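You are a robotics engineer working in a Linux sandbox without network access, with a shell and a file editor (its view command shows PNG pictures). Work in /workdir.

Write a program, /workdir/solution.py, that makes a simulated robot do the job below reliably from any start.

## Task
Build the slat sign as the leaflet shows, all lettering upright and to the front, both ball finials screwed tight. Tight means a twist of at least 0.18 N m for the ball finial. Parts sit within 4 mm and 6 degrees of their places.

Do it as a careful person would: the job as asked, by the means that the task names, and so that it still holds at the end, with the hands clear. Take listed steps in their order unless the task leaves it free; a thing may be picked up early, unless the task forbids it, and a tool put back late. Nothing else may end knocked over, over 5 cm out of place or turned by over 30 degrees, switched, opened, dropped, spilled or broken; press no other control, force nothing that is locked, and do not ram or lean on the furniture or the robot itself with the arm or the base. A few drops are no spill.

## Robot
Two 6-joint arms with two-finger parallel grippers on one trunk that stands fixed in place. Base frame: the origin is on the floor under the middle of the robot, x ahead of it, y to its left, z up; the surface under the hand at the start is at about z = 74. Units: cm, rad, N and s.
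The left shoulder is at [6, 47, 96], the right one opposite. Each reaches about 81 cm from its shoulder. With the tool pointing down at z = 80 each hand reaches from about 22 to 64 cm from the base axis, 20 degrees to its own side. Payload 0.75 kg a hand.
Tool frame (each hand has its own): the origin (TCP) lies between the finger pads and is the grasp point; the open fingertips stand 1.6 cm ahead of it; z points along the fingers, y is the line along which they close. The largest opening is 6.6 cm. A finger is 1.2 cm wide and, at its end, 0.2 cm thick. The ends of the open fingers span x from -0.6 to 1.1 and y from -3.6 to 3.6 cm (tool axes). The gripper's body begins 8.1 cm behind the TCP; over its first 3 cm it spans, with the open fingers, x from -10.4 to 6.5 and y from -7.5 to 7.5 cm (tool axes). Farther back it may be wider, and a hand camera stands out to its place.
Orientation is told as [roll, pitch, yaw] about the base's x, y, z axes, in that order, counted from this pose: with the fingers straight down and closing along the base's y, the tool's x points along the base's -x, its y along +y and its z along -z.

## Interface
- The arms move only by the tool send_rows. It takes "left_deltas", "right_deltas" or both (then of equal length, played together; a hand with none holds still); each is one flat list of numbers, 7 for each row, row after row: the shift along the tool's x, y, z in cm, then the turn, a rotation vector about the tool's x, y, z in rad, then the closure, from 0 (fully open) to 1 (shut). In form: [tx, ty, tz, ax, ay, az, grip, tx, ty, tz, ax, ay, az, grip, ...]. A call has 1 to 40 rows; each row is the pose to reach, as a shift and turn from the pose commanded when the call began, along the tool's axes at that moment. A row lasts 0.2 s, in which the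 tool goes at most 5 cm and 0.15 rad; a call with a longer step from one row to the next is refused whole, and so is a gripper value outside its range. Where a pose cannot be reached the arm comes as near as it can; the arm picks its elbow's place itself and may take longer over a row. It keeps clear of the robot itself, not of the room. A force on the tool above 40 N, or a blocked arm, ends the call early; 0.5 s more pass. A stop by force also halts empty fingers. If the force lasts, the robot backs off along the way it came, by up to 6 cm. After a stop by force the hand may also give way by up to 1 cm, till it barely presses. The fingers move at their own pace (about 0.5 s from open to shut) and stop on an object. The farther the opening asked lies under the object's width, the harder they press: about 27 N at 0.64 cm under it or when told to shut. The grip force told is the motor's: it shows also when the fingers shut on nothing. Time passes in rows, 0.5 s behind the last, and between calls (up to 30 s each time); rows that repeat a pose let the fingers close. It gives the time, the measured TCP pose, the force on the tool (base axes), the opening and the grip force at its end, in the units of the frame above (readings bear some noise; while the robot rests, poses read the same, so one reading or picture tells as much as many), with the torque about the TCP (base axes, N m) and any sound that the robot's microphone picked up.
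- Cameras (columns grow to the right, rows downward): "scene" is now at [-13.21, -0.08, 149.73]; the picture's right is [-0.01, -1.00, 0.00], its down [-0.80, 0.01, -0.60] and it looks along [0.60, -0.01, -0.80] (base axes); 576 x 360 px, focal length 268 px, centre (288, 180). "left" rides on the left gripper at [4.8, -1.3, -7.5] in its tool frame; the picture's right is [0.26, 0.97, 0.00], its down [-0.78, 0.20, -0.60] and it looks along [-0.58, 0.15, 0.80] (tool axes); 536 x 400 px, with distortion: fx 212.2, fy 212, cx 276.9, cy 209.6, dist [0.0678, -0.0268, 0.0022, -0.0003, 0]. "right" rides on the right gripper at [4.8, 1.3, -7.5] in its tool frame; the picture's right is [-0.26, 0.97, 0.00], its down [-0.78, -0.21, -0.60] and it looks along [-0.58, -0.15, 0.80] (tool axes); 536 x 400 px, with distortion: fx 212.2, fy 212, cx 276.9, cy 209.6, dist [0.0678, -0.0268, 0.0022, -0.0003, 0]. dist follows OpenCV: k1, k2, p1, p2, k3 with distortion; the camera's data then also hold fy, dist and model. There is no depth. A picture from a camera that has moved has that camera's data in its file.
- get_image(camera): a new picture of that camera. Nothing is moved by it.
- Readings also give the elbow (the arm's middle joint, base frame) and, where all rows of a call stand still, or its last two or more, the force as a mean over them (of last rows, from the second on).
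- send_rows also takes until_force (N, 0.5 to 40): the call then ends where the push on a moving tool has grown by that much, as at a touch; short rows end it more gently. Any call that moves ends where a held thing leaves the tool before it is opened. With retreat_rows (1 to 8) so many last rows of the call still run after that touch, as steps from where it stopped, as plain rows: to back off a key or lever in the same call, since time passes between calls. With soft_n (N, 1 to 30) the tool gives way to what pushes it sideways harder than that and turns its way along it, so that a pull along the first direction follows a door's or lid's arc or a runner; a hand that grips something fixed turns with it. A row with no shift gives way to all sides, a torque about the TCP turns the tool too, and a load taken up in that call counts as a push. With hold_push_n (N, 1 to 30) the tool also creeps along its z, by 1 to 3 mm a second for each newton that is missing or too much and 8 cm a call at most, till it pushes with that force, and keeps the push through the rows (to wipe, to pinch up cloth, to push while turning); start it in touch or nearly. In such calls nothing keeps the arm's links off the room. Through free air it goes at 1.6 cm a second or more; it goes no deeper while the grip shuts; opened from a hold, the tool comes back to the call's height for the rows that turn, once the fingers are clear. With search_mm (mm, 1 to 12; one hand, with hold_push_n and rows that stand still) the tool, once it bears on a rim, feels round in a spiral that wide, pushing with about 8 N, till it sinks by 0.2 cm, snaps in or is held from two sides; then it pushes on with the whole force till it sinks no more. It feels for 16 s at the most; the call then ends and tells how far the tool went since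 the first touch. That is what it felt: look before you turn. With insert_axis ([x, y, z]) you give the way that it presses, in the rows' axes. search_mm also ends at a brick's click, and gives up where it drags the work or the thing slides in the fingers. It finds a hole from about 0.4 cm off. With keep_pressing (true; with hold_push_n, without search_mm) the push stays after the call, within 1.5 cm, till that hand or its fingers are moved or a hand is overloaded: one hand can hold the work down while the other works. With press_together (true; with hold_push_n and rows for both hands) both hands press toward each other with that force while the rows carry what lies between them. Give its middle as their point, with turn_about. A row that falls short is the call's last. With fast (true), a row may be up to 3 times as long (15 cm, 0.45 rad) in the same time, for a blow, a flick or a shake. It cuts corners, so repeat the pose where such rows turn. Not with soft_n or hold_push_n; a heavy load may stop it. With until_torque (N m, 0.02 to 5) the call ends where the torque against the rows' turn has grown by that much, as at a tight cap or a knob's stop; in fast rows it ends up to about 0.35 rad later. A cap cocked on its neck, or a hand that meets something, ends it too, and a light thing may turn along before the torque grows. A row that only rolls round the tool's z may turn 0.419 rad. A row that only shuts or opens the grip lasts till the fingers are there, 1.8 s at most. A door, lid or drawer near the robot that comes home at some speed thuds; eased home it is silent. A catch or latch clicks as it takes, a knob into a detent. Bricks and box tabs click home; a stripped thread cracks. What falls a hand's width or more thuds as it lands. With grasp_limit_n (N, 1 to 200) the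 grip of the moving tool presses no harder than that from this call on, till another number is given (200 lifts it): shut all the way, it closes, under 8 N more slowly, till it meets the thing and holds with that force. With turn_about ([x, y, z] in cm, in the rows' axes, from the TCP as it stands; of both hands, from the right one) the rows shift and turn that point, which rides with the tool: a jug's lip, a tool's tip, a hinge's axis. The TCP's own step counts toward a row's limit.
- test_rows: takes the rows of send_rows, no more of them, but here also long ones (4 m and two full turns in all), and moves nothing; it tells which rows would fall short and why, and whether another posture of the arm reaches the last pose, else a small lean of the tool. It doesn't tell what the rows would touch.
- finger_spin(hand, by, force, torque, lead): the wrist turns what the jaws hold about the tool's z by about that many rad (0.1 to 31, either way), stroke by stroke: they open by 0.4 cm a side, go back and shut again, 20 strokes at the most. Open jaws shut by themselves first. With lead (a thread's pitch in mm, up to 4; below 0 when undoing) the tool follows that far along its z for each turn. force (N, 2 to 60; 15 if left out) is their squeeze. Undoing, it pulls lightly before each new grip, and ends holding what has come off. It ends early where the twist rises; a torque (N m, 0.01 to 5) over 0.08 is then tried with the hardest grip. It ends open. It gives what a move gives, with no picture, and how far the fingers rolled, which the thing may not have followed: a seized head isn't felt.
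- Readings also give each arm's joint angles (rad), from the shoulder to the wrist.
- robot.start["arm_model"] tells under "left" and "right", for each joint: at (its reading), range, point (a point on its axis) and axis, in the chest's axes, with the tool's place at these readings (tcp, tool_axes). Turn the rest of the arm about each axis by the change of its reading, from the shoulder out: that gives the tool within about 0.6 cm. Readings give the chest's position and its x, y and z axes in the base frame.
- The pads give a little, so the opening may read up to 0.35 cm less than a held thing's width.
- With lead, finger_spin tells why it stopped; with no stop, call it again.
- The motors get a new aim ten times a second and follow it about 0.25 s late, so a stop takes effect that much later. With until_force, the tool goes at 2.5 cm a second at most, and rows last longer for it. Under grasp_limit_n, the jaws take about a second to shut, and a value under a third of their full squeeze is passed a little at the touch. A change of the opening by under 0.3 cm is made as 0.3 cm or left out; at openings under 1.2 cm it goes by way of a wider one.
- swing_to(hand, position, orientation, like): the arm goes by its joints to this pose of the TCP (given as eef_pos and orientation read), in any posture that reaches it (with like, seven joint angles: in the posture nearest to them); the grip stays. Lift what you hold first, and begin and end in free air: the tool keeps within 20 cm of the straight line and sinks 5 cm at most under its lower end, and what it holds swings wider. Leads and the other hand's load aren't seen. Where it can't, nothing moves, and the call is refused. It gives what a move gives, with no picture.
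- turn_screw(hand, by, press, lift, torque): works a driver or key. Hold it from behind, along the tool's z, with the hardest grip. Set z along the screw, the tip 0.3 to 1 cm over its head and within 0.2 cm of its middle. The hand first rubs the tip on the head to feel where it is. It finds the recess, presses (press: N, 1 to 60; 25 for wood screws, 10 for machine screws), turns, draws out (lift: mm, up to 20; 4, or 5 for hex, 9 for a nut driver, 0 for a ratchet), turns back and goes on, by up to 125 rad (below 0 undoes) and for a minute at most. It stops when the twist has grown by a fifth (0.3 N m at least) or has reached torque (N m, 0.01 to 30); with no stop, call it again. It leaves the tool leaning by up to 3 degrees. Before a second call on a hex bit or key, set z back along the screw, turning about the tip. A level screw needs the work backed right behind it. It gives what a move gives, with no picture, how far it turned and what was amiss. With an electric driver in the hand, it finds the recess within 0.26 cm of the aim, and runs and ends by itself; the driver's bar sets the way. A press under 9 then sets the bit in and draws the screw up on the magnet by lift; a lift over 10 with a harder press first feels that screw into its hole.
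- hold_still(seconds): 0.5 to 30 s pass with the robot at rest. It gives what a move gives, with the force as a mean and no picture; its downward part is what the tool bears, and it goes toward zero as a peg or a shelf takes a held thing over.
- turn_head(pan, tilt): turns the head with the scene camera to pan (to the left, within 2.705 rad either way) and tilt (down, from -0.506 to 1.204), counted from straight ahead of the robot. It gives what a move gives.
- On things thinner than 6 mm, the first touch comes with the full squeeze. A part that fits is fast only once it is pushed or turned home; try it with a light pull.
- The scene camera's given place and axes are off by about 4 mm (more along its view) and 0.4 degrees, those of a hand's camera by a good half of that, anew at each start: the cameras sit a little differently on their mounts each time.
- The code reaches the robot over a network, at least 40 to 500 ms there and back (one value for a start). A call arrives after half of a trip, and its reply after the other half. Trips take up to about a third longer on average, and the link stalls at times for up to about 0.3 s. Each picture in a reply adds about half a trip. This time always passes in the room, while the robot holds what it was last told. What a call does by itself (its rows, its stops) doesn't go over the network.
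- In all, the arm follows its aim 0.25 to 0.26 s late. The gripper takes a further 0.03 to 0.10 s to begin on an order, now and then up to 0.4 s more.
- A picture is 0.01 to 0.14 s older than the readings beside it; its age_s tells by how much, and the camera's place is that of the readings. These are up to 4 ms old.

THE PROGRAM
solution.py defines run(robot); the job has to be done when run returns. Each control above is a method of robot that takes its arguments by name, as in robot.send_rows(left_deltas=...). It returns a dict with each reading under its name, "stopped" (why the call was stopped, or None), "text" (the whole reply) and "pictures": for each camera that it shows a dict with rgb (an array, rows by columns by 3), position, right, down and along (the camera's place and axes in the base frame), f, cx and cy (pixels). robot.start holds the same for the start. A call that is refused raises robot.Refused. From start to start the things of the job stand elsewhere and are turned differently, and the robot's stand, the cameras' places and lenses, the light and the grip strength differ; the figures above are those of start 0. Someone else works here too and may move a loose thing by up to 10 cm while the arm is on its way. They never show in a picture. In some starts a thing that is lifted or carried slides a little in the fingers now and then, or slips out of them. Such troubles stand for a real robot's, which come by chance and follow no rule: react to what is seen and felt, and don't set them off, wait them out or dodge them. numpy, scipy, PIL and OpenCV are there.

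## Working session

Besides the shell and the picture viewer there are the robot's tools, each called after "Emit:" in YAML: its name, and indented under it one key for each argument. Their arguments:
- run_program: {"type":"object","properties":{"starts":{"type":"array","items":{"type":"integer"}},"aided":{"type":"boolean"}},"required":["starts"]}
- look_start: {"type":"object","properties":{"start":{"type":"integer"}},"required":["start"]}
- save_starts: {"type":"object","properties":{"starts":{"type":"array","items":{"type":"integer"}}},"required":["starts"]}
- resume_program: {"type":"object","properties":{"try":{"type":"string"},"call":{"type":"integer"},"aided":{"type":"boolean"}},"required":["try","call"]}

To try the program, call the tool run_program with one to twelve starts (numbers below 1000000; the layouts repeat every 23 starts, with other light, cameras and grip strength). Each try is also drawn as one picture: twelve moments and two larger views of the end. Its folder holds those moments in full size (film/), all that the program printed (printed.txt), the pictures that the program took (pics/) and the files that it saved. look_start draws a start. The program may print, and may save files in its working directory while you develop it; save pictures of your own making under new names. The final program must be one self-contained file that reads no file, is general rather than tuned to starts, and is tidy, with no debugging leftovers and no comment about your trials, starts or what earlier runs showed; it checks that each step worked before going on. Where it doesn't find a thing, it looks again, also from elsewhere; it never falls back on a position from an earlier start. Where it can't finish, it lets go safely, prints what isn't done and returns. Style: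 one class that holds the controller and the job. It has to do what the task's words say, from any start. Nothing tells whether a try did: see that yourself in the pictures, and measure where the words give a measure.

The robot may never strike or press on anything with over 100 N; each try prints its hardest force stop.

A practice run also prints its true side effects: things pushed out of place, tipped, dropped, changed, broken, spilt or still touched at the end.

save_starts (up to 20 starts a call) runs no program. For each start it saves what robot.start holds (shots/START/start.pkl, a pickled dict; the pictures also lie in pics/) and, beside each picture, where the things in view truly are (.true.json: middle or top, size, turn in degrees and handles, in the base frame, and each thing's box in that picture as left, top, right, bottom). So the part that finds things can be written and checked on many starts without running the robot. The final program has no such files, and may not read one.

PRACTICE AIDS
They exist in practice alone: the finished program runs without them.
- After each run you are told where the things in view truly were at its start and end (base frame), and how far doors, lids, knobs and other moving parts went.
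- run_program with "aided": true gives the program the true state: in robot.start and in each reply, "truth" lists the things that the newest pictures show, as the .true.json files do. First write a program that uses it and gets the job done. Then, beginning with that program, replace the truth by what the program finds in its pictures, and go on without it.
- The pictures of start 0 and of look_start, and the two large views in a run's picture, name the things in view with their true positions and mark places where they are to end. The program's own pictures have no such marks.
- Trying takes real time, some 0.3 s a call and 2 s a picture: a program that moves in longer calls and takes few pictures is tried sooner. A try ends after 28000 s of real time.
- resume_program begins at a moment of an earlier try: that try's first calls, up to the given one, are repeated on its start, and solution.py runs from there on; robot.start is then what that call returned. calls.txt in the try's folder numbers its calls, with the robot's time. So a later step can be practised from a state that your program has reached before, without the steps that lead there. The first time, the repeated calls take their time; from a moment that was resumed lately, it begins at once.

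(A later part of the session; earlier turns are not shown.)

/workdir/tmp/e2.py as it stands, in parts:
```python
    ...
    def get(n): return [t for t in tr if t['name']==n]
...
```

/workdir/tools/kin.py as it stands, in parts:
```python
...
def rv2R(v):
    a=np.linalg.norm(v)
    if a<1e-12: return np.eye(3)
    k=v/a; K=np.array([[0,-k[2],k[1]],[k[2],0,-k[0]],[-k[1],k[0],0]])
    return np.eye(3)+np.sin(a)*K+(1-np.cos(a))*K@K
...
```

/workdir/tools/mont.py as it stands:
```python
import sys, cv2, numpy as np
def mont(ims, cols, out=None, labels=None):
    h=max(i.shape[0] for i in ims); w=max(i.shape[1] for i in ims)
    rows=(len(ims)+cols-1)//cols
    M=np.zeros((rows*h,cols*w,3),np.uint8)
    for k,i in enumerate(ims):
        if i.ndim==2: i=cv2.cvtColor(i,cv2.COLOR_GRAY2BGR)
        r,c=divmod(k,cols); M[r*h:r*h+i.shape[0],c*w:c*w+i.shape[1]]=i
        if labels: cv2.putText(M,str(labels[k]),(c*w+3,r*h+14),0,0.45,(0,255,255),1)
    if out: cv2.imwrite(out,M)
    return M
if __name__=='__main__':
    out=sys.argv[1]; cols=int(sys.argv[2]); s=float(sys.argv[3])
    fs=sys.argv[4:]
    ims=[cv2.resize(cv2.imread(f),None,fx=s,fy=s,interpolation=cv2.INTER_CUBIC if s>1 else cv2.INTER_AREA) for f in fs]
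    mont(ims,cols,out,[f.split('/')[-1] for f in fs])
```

Emit:
run_program:
  starts: [0]
  aided: true

```text
start 0: the program ran to its end; ended at 66 s after 44 calls; force stops 0; side effects: none; picture: runs/005_start0/film.png
truly, at the start (base frame, cm): sign foot middle [63.0, -7.2, 75.8], turned -77.0 degrees; grooved post middle [66.1, 19.7, 86.5], turned -79.0 degrees; grooved post middle [67.6, 11.8, 86.5], turned 101.0 degrees; spacer strip middle [37.9, -31.7, 75.6], turned -87.0 degrees; green slat middle [46.9, 15.3, 75.9], turned -80.0 degrees; spacer strip middle [41.8, -31.5, 75.6], turned -87.0 degrees; blue slat middle [35.1, 13.3, 75.9], turned -80.0 degrees; spacer strip middle [45.7, -31.2, 75.6], turned -87.0 degrees; white slat middle [50.8, 16.0, 75.9], turned -80.0 degrees; spacer strip middle [49.6, -31.0, 75.6], turned -87.0 degrees; yellow slat middle [39.0, 14.0, 75.9], turned -80.0 degrees; spacer strip middle [53.5, -30.8, 75.6], turned -87.0 degrees; red slat middle [42.9, 14.7, 75.9], turned -80.0 degrees; cross rail middle [50.2, -6.5, 74.7], turned -99.0 degrees; red star middle [64.0, -33.4, 77.3], turned -77.0 degrees; white star middle [65.6, -40.2, 77.3], turned -77.0 degrees
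truly, at the end (base frame, cm): sign foot middle [63.0, -7.2, 75.8], turned -77.0 degrees; grooved post middle [66.1, 19.7, 86.5], turned -79.0 degrees; grooved post middle [67.6, 11.8, 86.5], turned 101.0 degrees; spacer strip middle [37.9, -31.7, 75.6], turned -87.0 degrees; green slat middle [46.9, 15.3, 75.9], turned -80.0 degrees; spacer strip middle [41.8, -31.5, 75.6], turned -87.0 degrees; blue slat middle [35.1, 13.3, 75.9], turned -80.0 degrees; spacer strip middle [45.7, -31.2, 75.6], turned -87.0 degrees; white slat middle [50.8, 16.0, 75.9], turned -80.0 degrees; spacer strip middle [49.6, -31.0, 75.6], turned -87.0 degrees; yellow slat middle [39.0, 14.0, 75.9], turned -80.0 degrees; spacer strip middle [53.5, -30.8, 75.6], turned -87.0 degrees; red slat middle [42.9, 14.7, 75.9], turned -80.0 degrees; cross rail middle [50.2, -6.5, 74.7], turned -99.0 degrees; red star middle [64.0, -33.4, 77.3], turned -77.0 degrees; white star middle [65.6, -40.2, 77.3], turned -77.0 degrees
'spacer strip', 'white slat', 'spacer strip', 'yellow slat', 'spacer strip', 'red slat', 'cross rail', 'red star', 'white star']
left cmd [ 45.  30. 110.] meas [ 44.4   30.34 109.61] rot err [-0.49  1.    0.87] None []
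posttop1 lean 35
left cmd [ 64.5   20.02 104.74] meas [ 64.49  20.29 104.46] rot err [-0.33  0.89  0.6 ] None []
posttop0 lean 45
left cmd [ 65.08  12.81 104.36] meas [ 65.09  12.92 104.42] rot err [-0.54  0.2   0.24] None []
postside0 lean 60
left cmd [ 62.06  14.27 101.14] meas [62.35 14.38 99.8 ] rot err [0.19 1.61 0.23] None []
postside1 lean 60
left cmd [ 60.36  21.64 101.14] meas [ 60.28  21.37 100.2 ] rot err [-0.07  1.36  0.07] None []
left cmd [ 48.  25. 100.] meas [48.24 24.77 99.67] rot err [-0.1   0.44  0.03] None []
postbase lean 30
left cmd [55.81 19.67 87.07] meas [55.29 19.36 87.16] rot err [ 0.05  0.98 -0.14] None []
slats lean 0
left cmd [38.68 16.   92.66] meas [38.58 16.38 91.89] rot err [0.85 1.15 0.23] None []
slats lean 0
left cmd [41.13 13.29 87.06] meas [41.11 13.52 87.15] rot err [-0.07  0.4  -0.09] None []
slats lean 35
left cmd [33.62 11.72 85.04] meas [33.81 11.74 84.82] rot err [0.35 0.17 0.06] None []
slats lean 0
left cmd [41.49 16.47 87.06] meas [41.2  16.38 87.2 ] rot err [-0.02  0.11  0.02] None []
slats lean 0
left cmd [44.67 16.11 87.06] meas [44.38 15.96 87.25] rot err [0.04 0.41 0.23] None []
left cmd [ 35.  30. 100.] meas [35.11 29.59 99.9 ] rot err [-0.3   0.07 -0.79] None []
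left cmd [ 25.  40. 105.] meas [ 25.1   39.84 105.09] rot err [-0.92 -0.28 -0.69] None []
spacers lean 0
right cmd [ 41.67 -29.4   92.36] meas [ 41.42 -29.44  92.37] rot err [0.4  0.63 0.11] None []
spacers lean 0
right cmd [ 44.97 -32.17  83.96] meas [ 44.86 -31.7   84.02] rot err [0.8  0.23 0.01] None []
stars lean 5
right cmd [ 63.51 -32.77  86.11] meas [ 63.18 -31.99  85.78] rot err [0.87 1.05 0.9 ] None []
stars lean 45
right cmd [ 58.93 -33.95  83.33] meas [ 58.71 -33.69  82.2 ] rot err [0.71 1.71 0.07] None []
right cmd [ 45. -20.  95.] meas [ 44.94 -20.18  94.68] rot err [ 0.23  0.6  -0.43] None []
foot lean 20
right cmd [56.7  -9.7  89.91] meas [ 56.78 -10.04  89.71] rot err [-0.08  0.78 -0.13] None []
rail lean 10
right cmd [49.44 -5.42 86.81] meas [49.54 -5.4  86.88] rot err [0.23 0.49 0.15] None []
finial lean 0
right cmd [ 43.27 -11.13  82.17] meas [ 43.06 -10.85  81.3 ] rot err [-0.5   0.78 -0.05] None []
finial lean 45
right cmd [ 36.49 -17.04  82.03] meas [ 36.65 -17.01  81.74] rot err [-0.    0.96 -0.55] None []
```

```bash
cd /workdir; cat > tools/showlog.py <<'E'
import sys,pickle; sys.path.insert(0,'/workdir/tools')
from mont import *
L=pickle.load(open(sys.argv[1]+'/log.pkl','rb')); idx=eval(sys.argv[2]); s=float(sys.argv[3]); cols=int(sys.argv[4]); out=sys.argv[5] if len(sys.argv)>5 else '/workdir/tmp/a.png'
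ims=[]
for i in idx:
    im=L[i]['pic']['rgb'][:,:,::-1]
    if L[i]['cam']!='scene': im=im[::-1,::-1]
    ims.append(cv2.resize(im.copy(),None,fx=s,fy=s,interpolation=cv2.INTER_CUBIC))
mont(ims,cols,out,[f"{i} {L[i]['tag']}" for i in idx])
E
python3 tools/showlog.py runs/005_start0 "range(1,10)" 1 3 tmp/a.png; python3 tools/showlog.py runs/005_start0 "range(10,19)" 1 3 tmp/b.png
```

```text
(no output)
```

View /workdir/tmp/a.png

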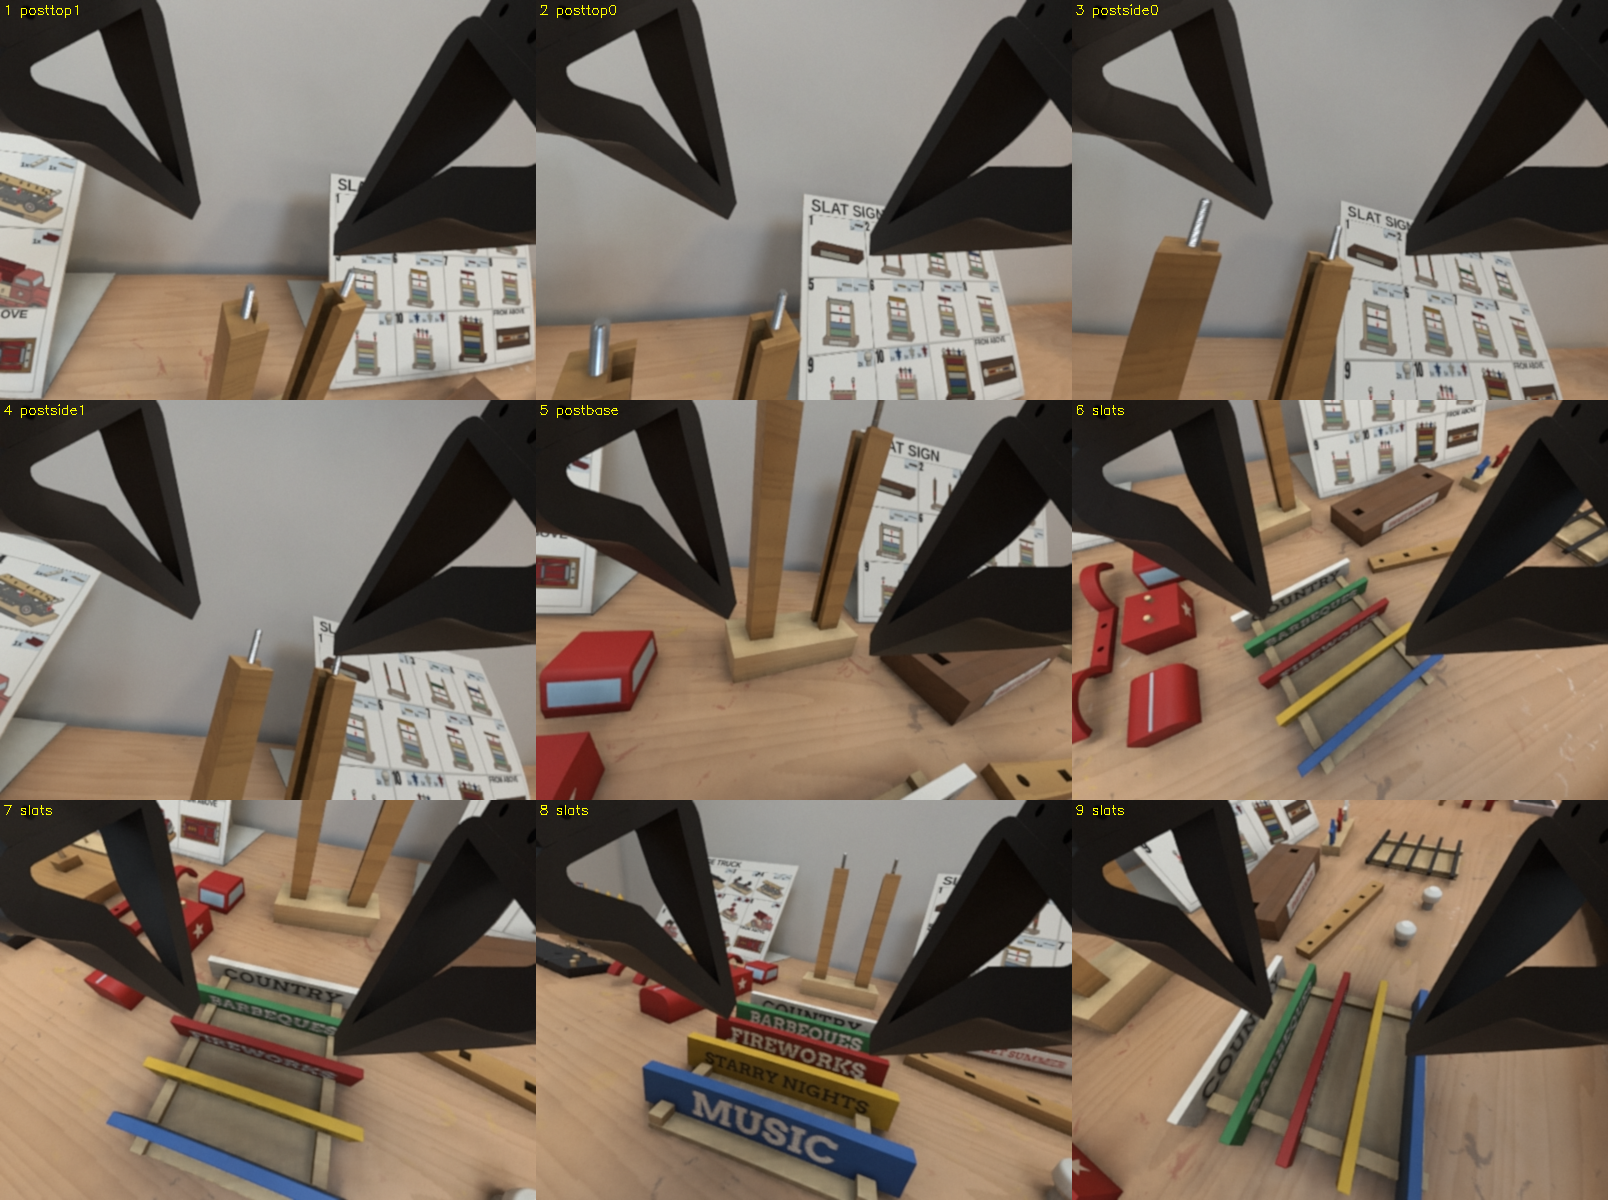

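View /workdir/tmp/b.png

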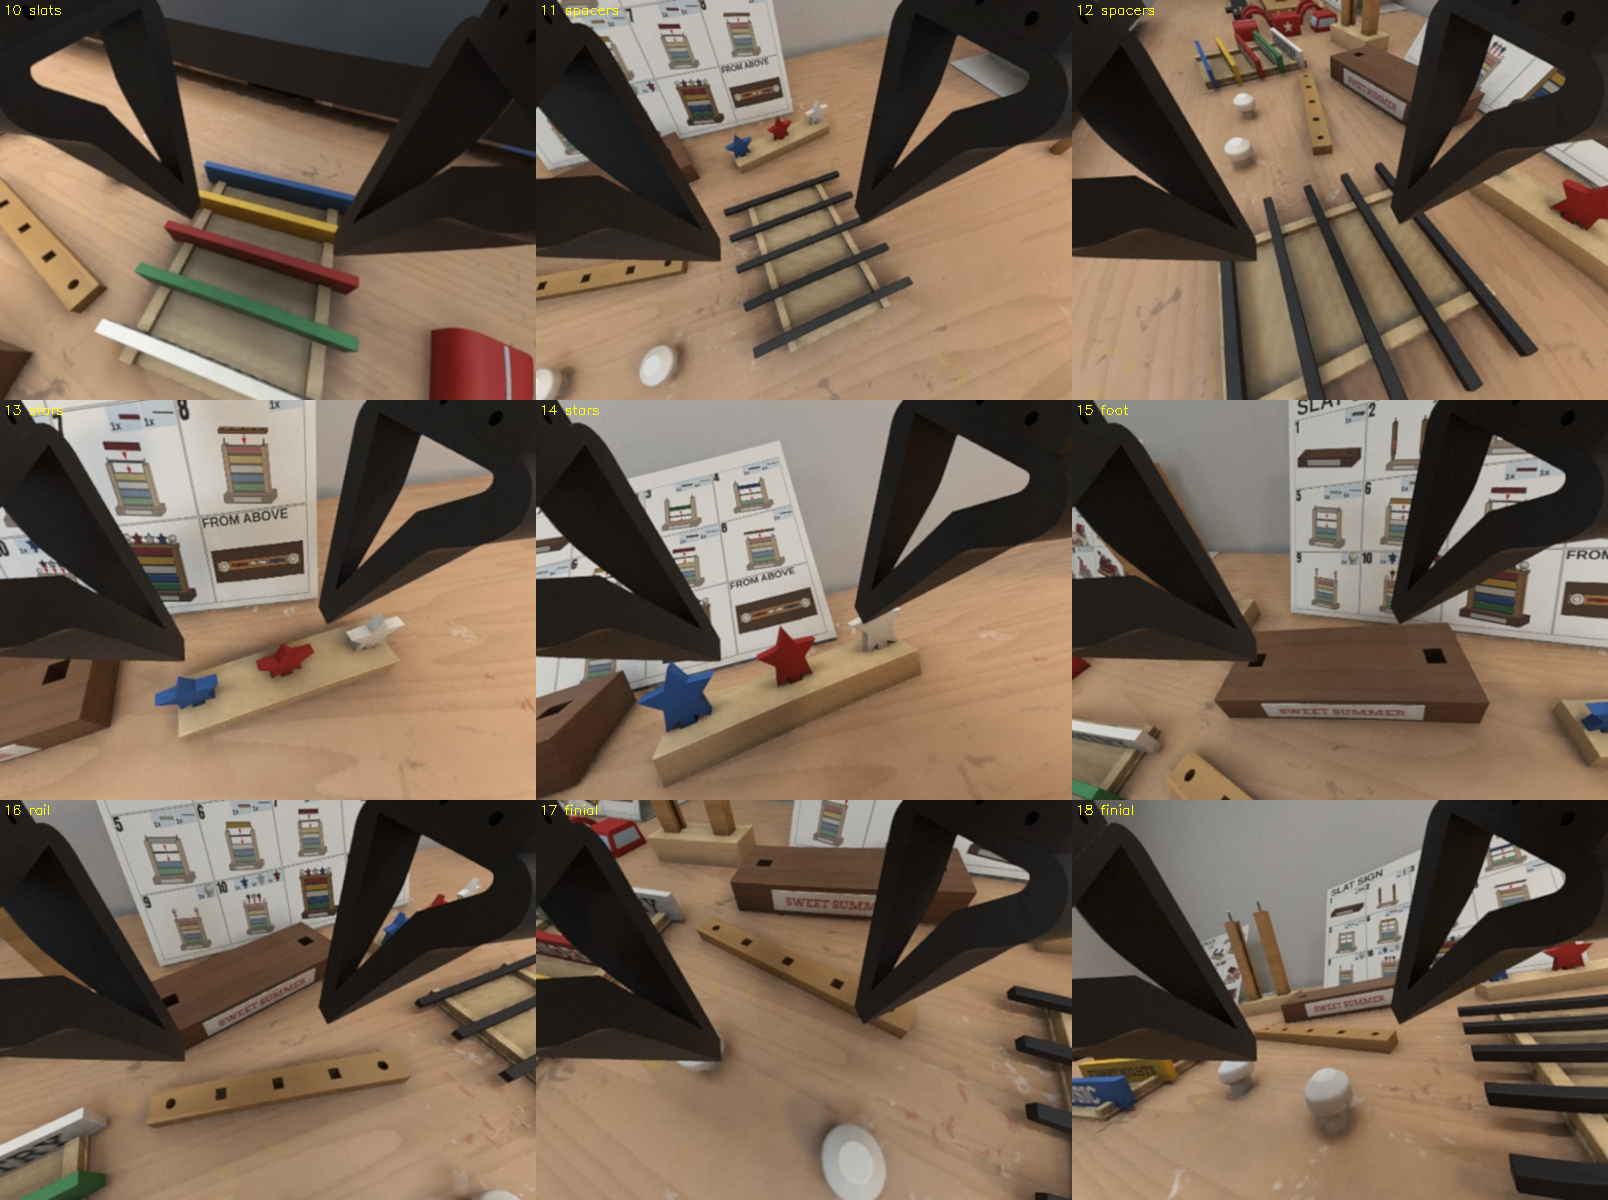

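```bash
cd /workdir; cat > tools/ov.py <<'E'
import sys,pickle; sys.path.insert(0,'/workdir/tools')
from mont import *
from kin import *
def camRt(p):
    R=np.array([p['right'],p['down'],p['along']]).T
    return Rot.from_matrix(R).as_matrix(),np.array(p['position'],float)
def proj(p,X,Rt=None):
    R,t=Rt if Rt is not None else camRt(p)
    c=(np.asarray(X,float)-t)@R
    x=c[...,0]/c[...,2];y=c[...,1]/c[...,2]
    if 'dist' in p:
        k1,k2,p1,p2,k3=p['dist']; r=x*x+y*y; g=1+k1*r+k2*r*r
        x,y=x*g+2*p1*x*y+p2*(r+2*x*x),y*g+p1*(r+2*y*y)+2*p2*x*y
        bad=(c[...,2]<1)|(r>2.8)
    else: bad=c[...,2]<1
    uv=np.stack([p['f']*x+p['cx'],p.get('fy',p['f'])*y+p['cy']],-1); uv[bad]=np.nan
    return uv
def boxedges(t):
    s=np.array(t['size'])/2; R=rv2R(np.array([0,0,np.radians(t['yaw'])])); E=[]
    for a in range(3):
        for i in(-1,1):
            for j in(-1,1):
                p=np.roll([-1,i,j],a)*s; q=np.roll([1,i,j],a)*s
                E.append(np.linspace(p,q,12)@R.T+t['centre'])
    return E
if __name__=='__main__':
    L=pickle.load(open(sys.argv[1]+'/log.pkl','rb')); tr=L[0]['reply']['truth']; ims=[]
    for i in eval(sys.argv[2]):
        p=L[i]['pic']; im=p['rgb'][:,:,::-1].copy()
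        for t in tr:
            for e in boxedges(t):
                uv=proj(p,e)
                for a,b in zip(uv,uv[1:]):
                    if np.isfinite(a+b).all(): cv2.line(im,tuple((a*16).astype(int)),tuple((b*16).astype(int)),(255,255,0),1,cv2.LINE_AA,4)
        ims.append(im[::-1,::-1].copy() if L[i]['cam']!='scene' else im)
    mont(ims,3,'tmp/a.png')
E
python3 tools/ov.py runs/005_start0 "[0,3,5,7,9,10,12,15,16]"
```

```text
(no output)
```

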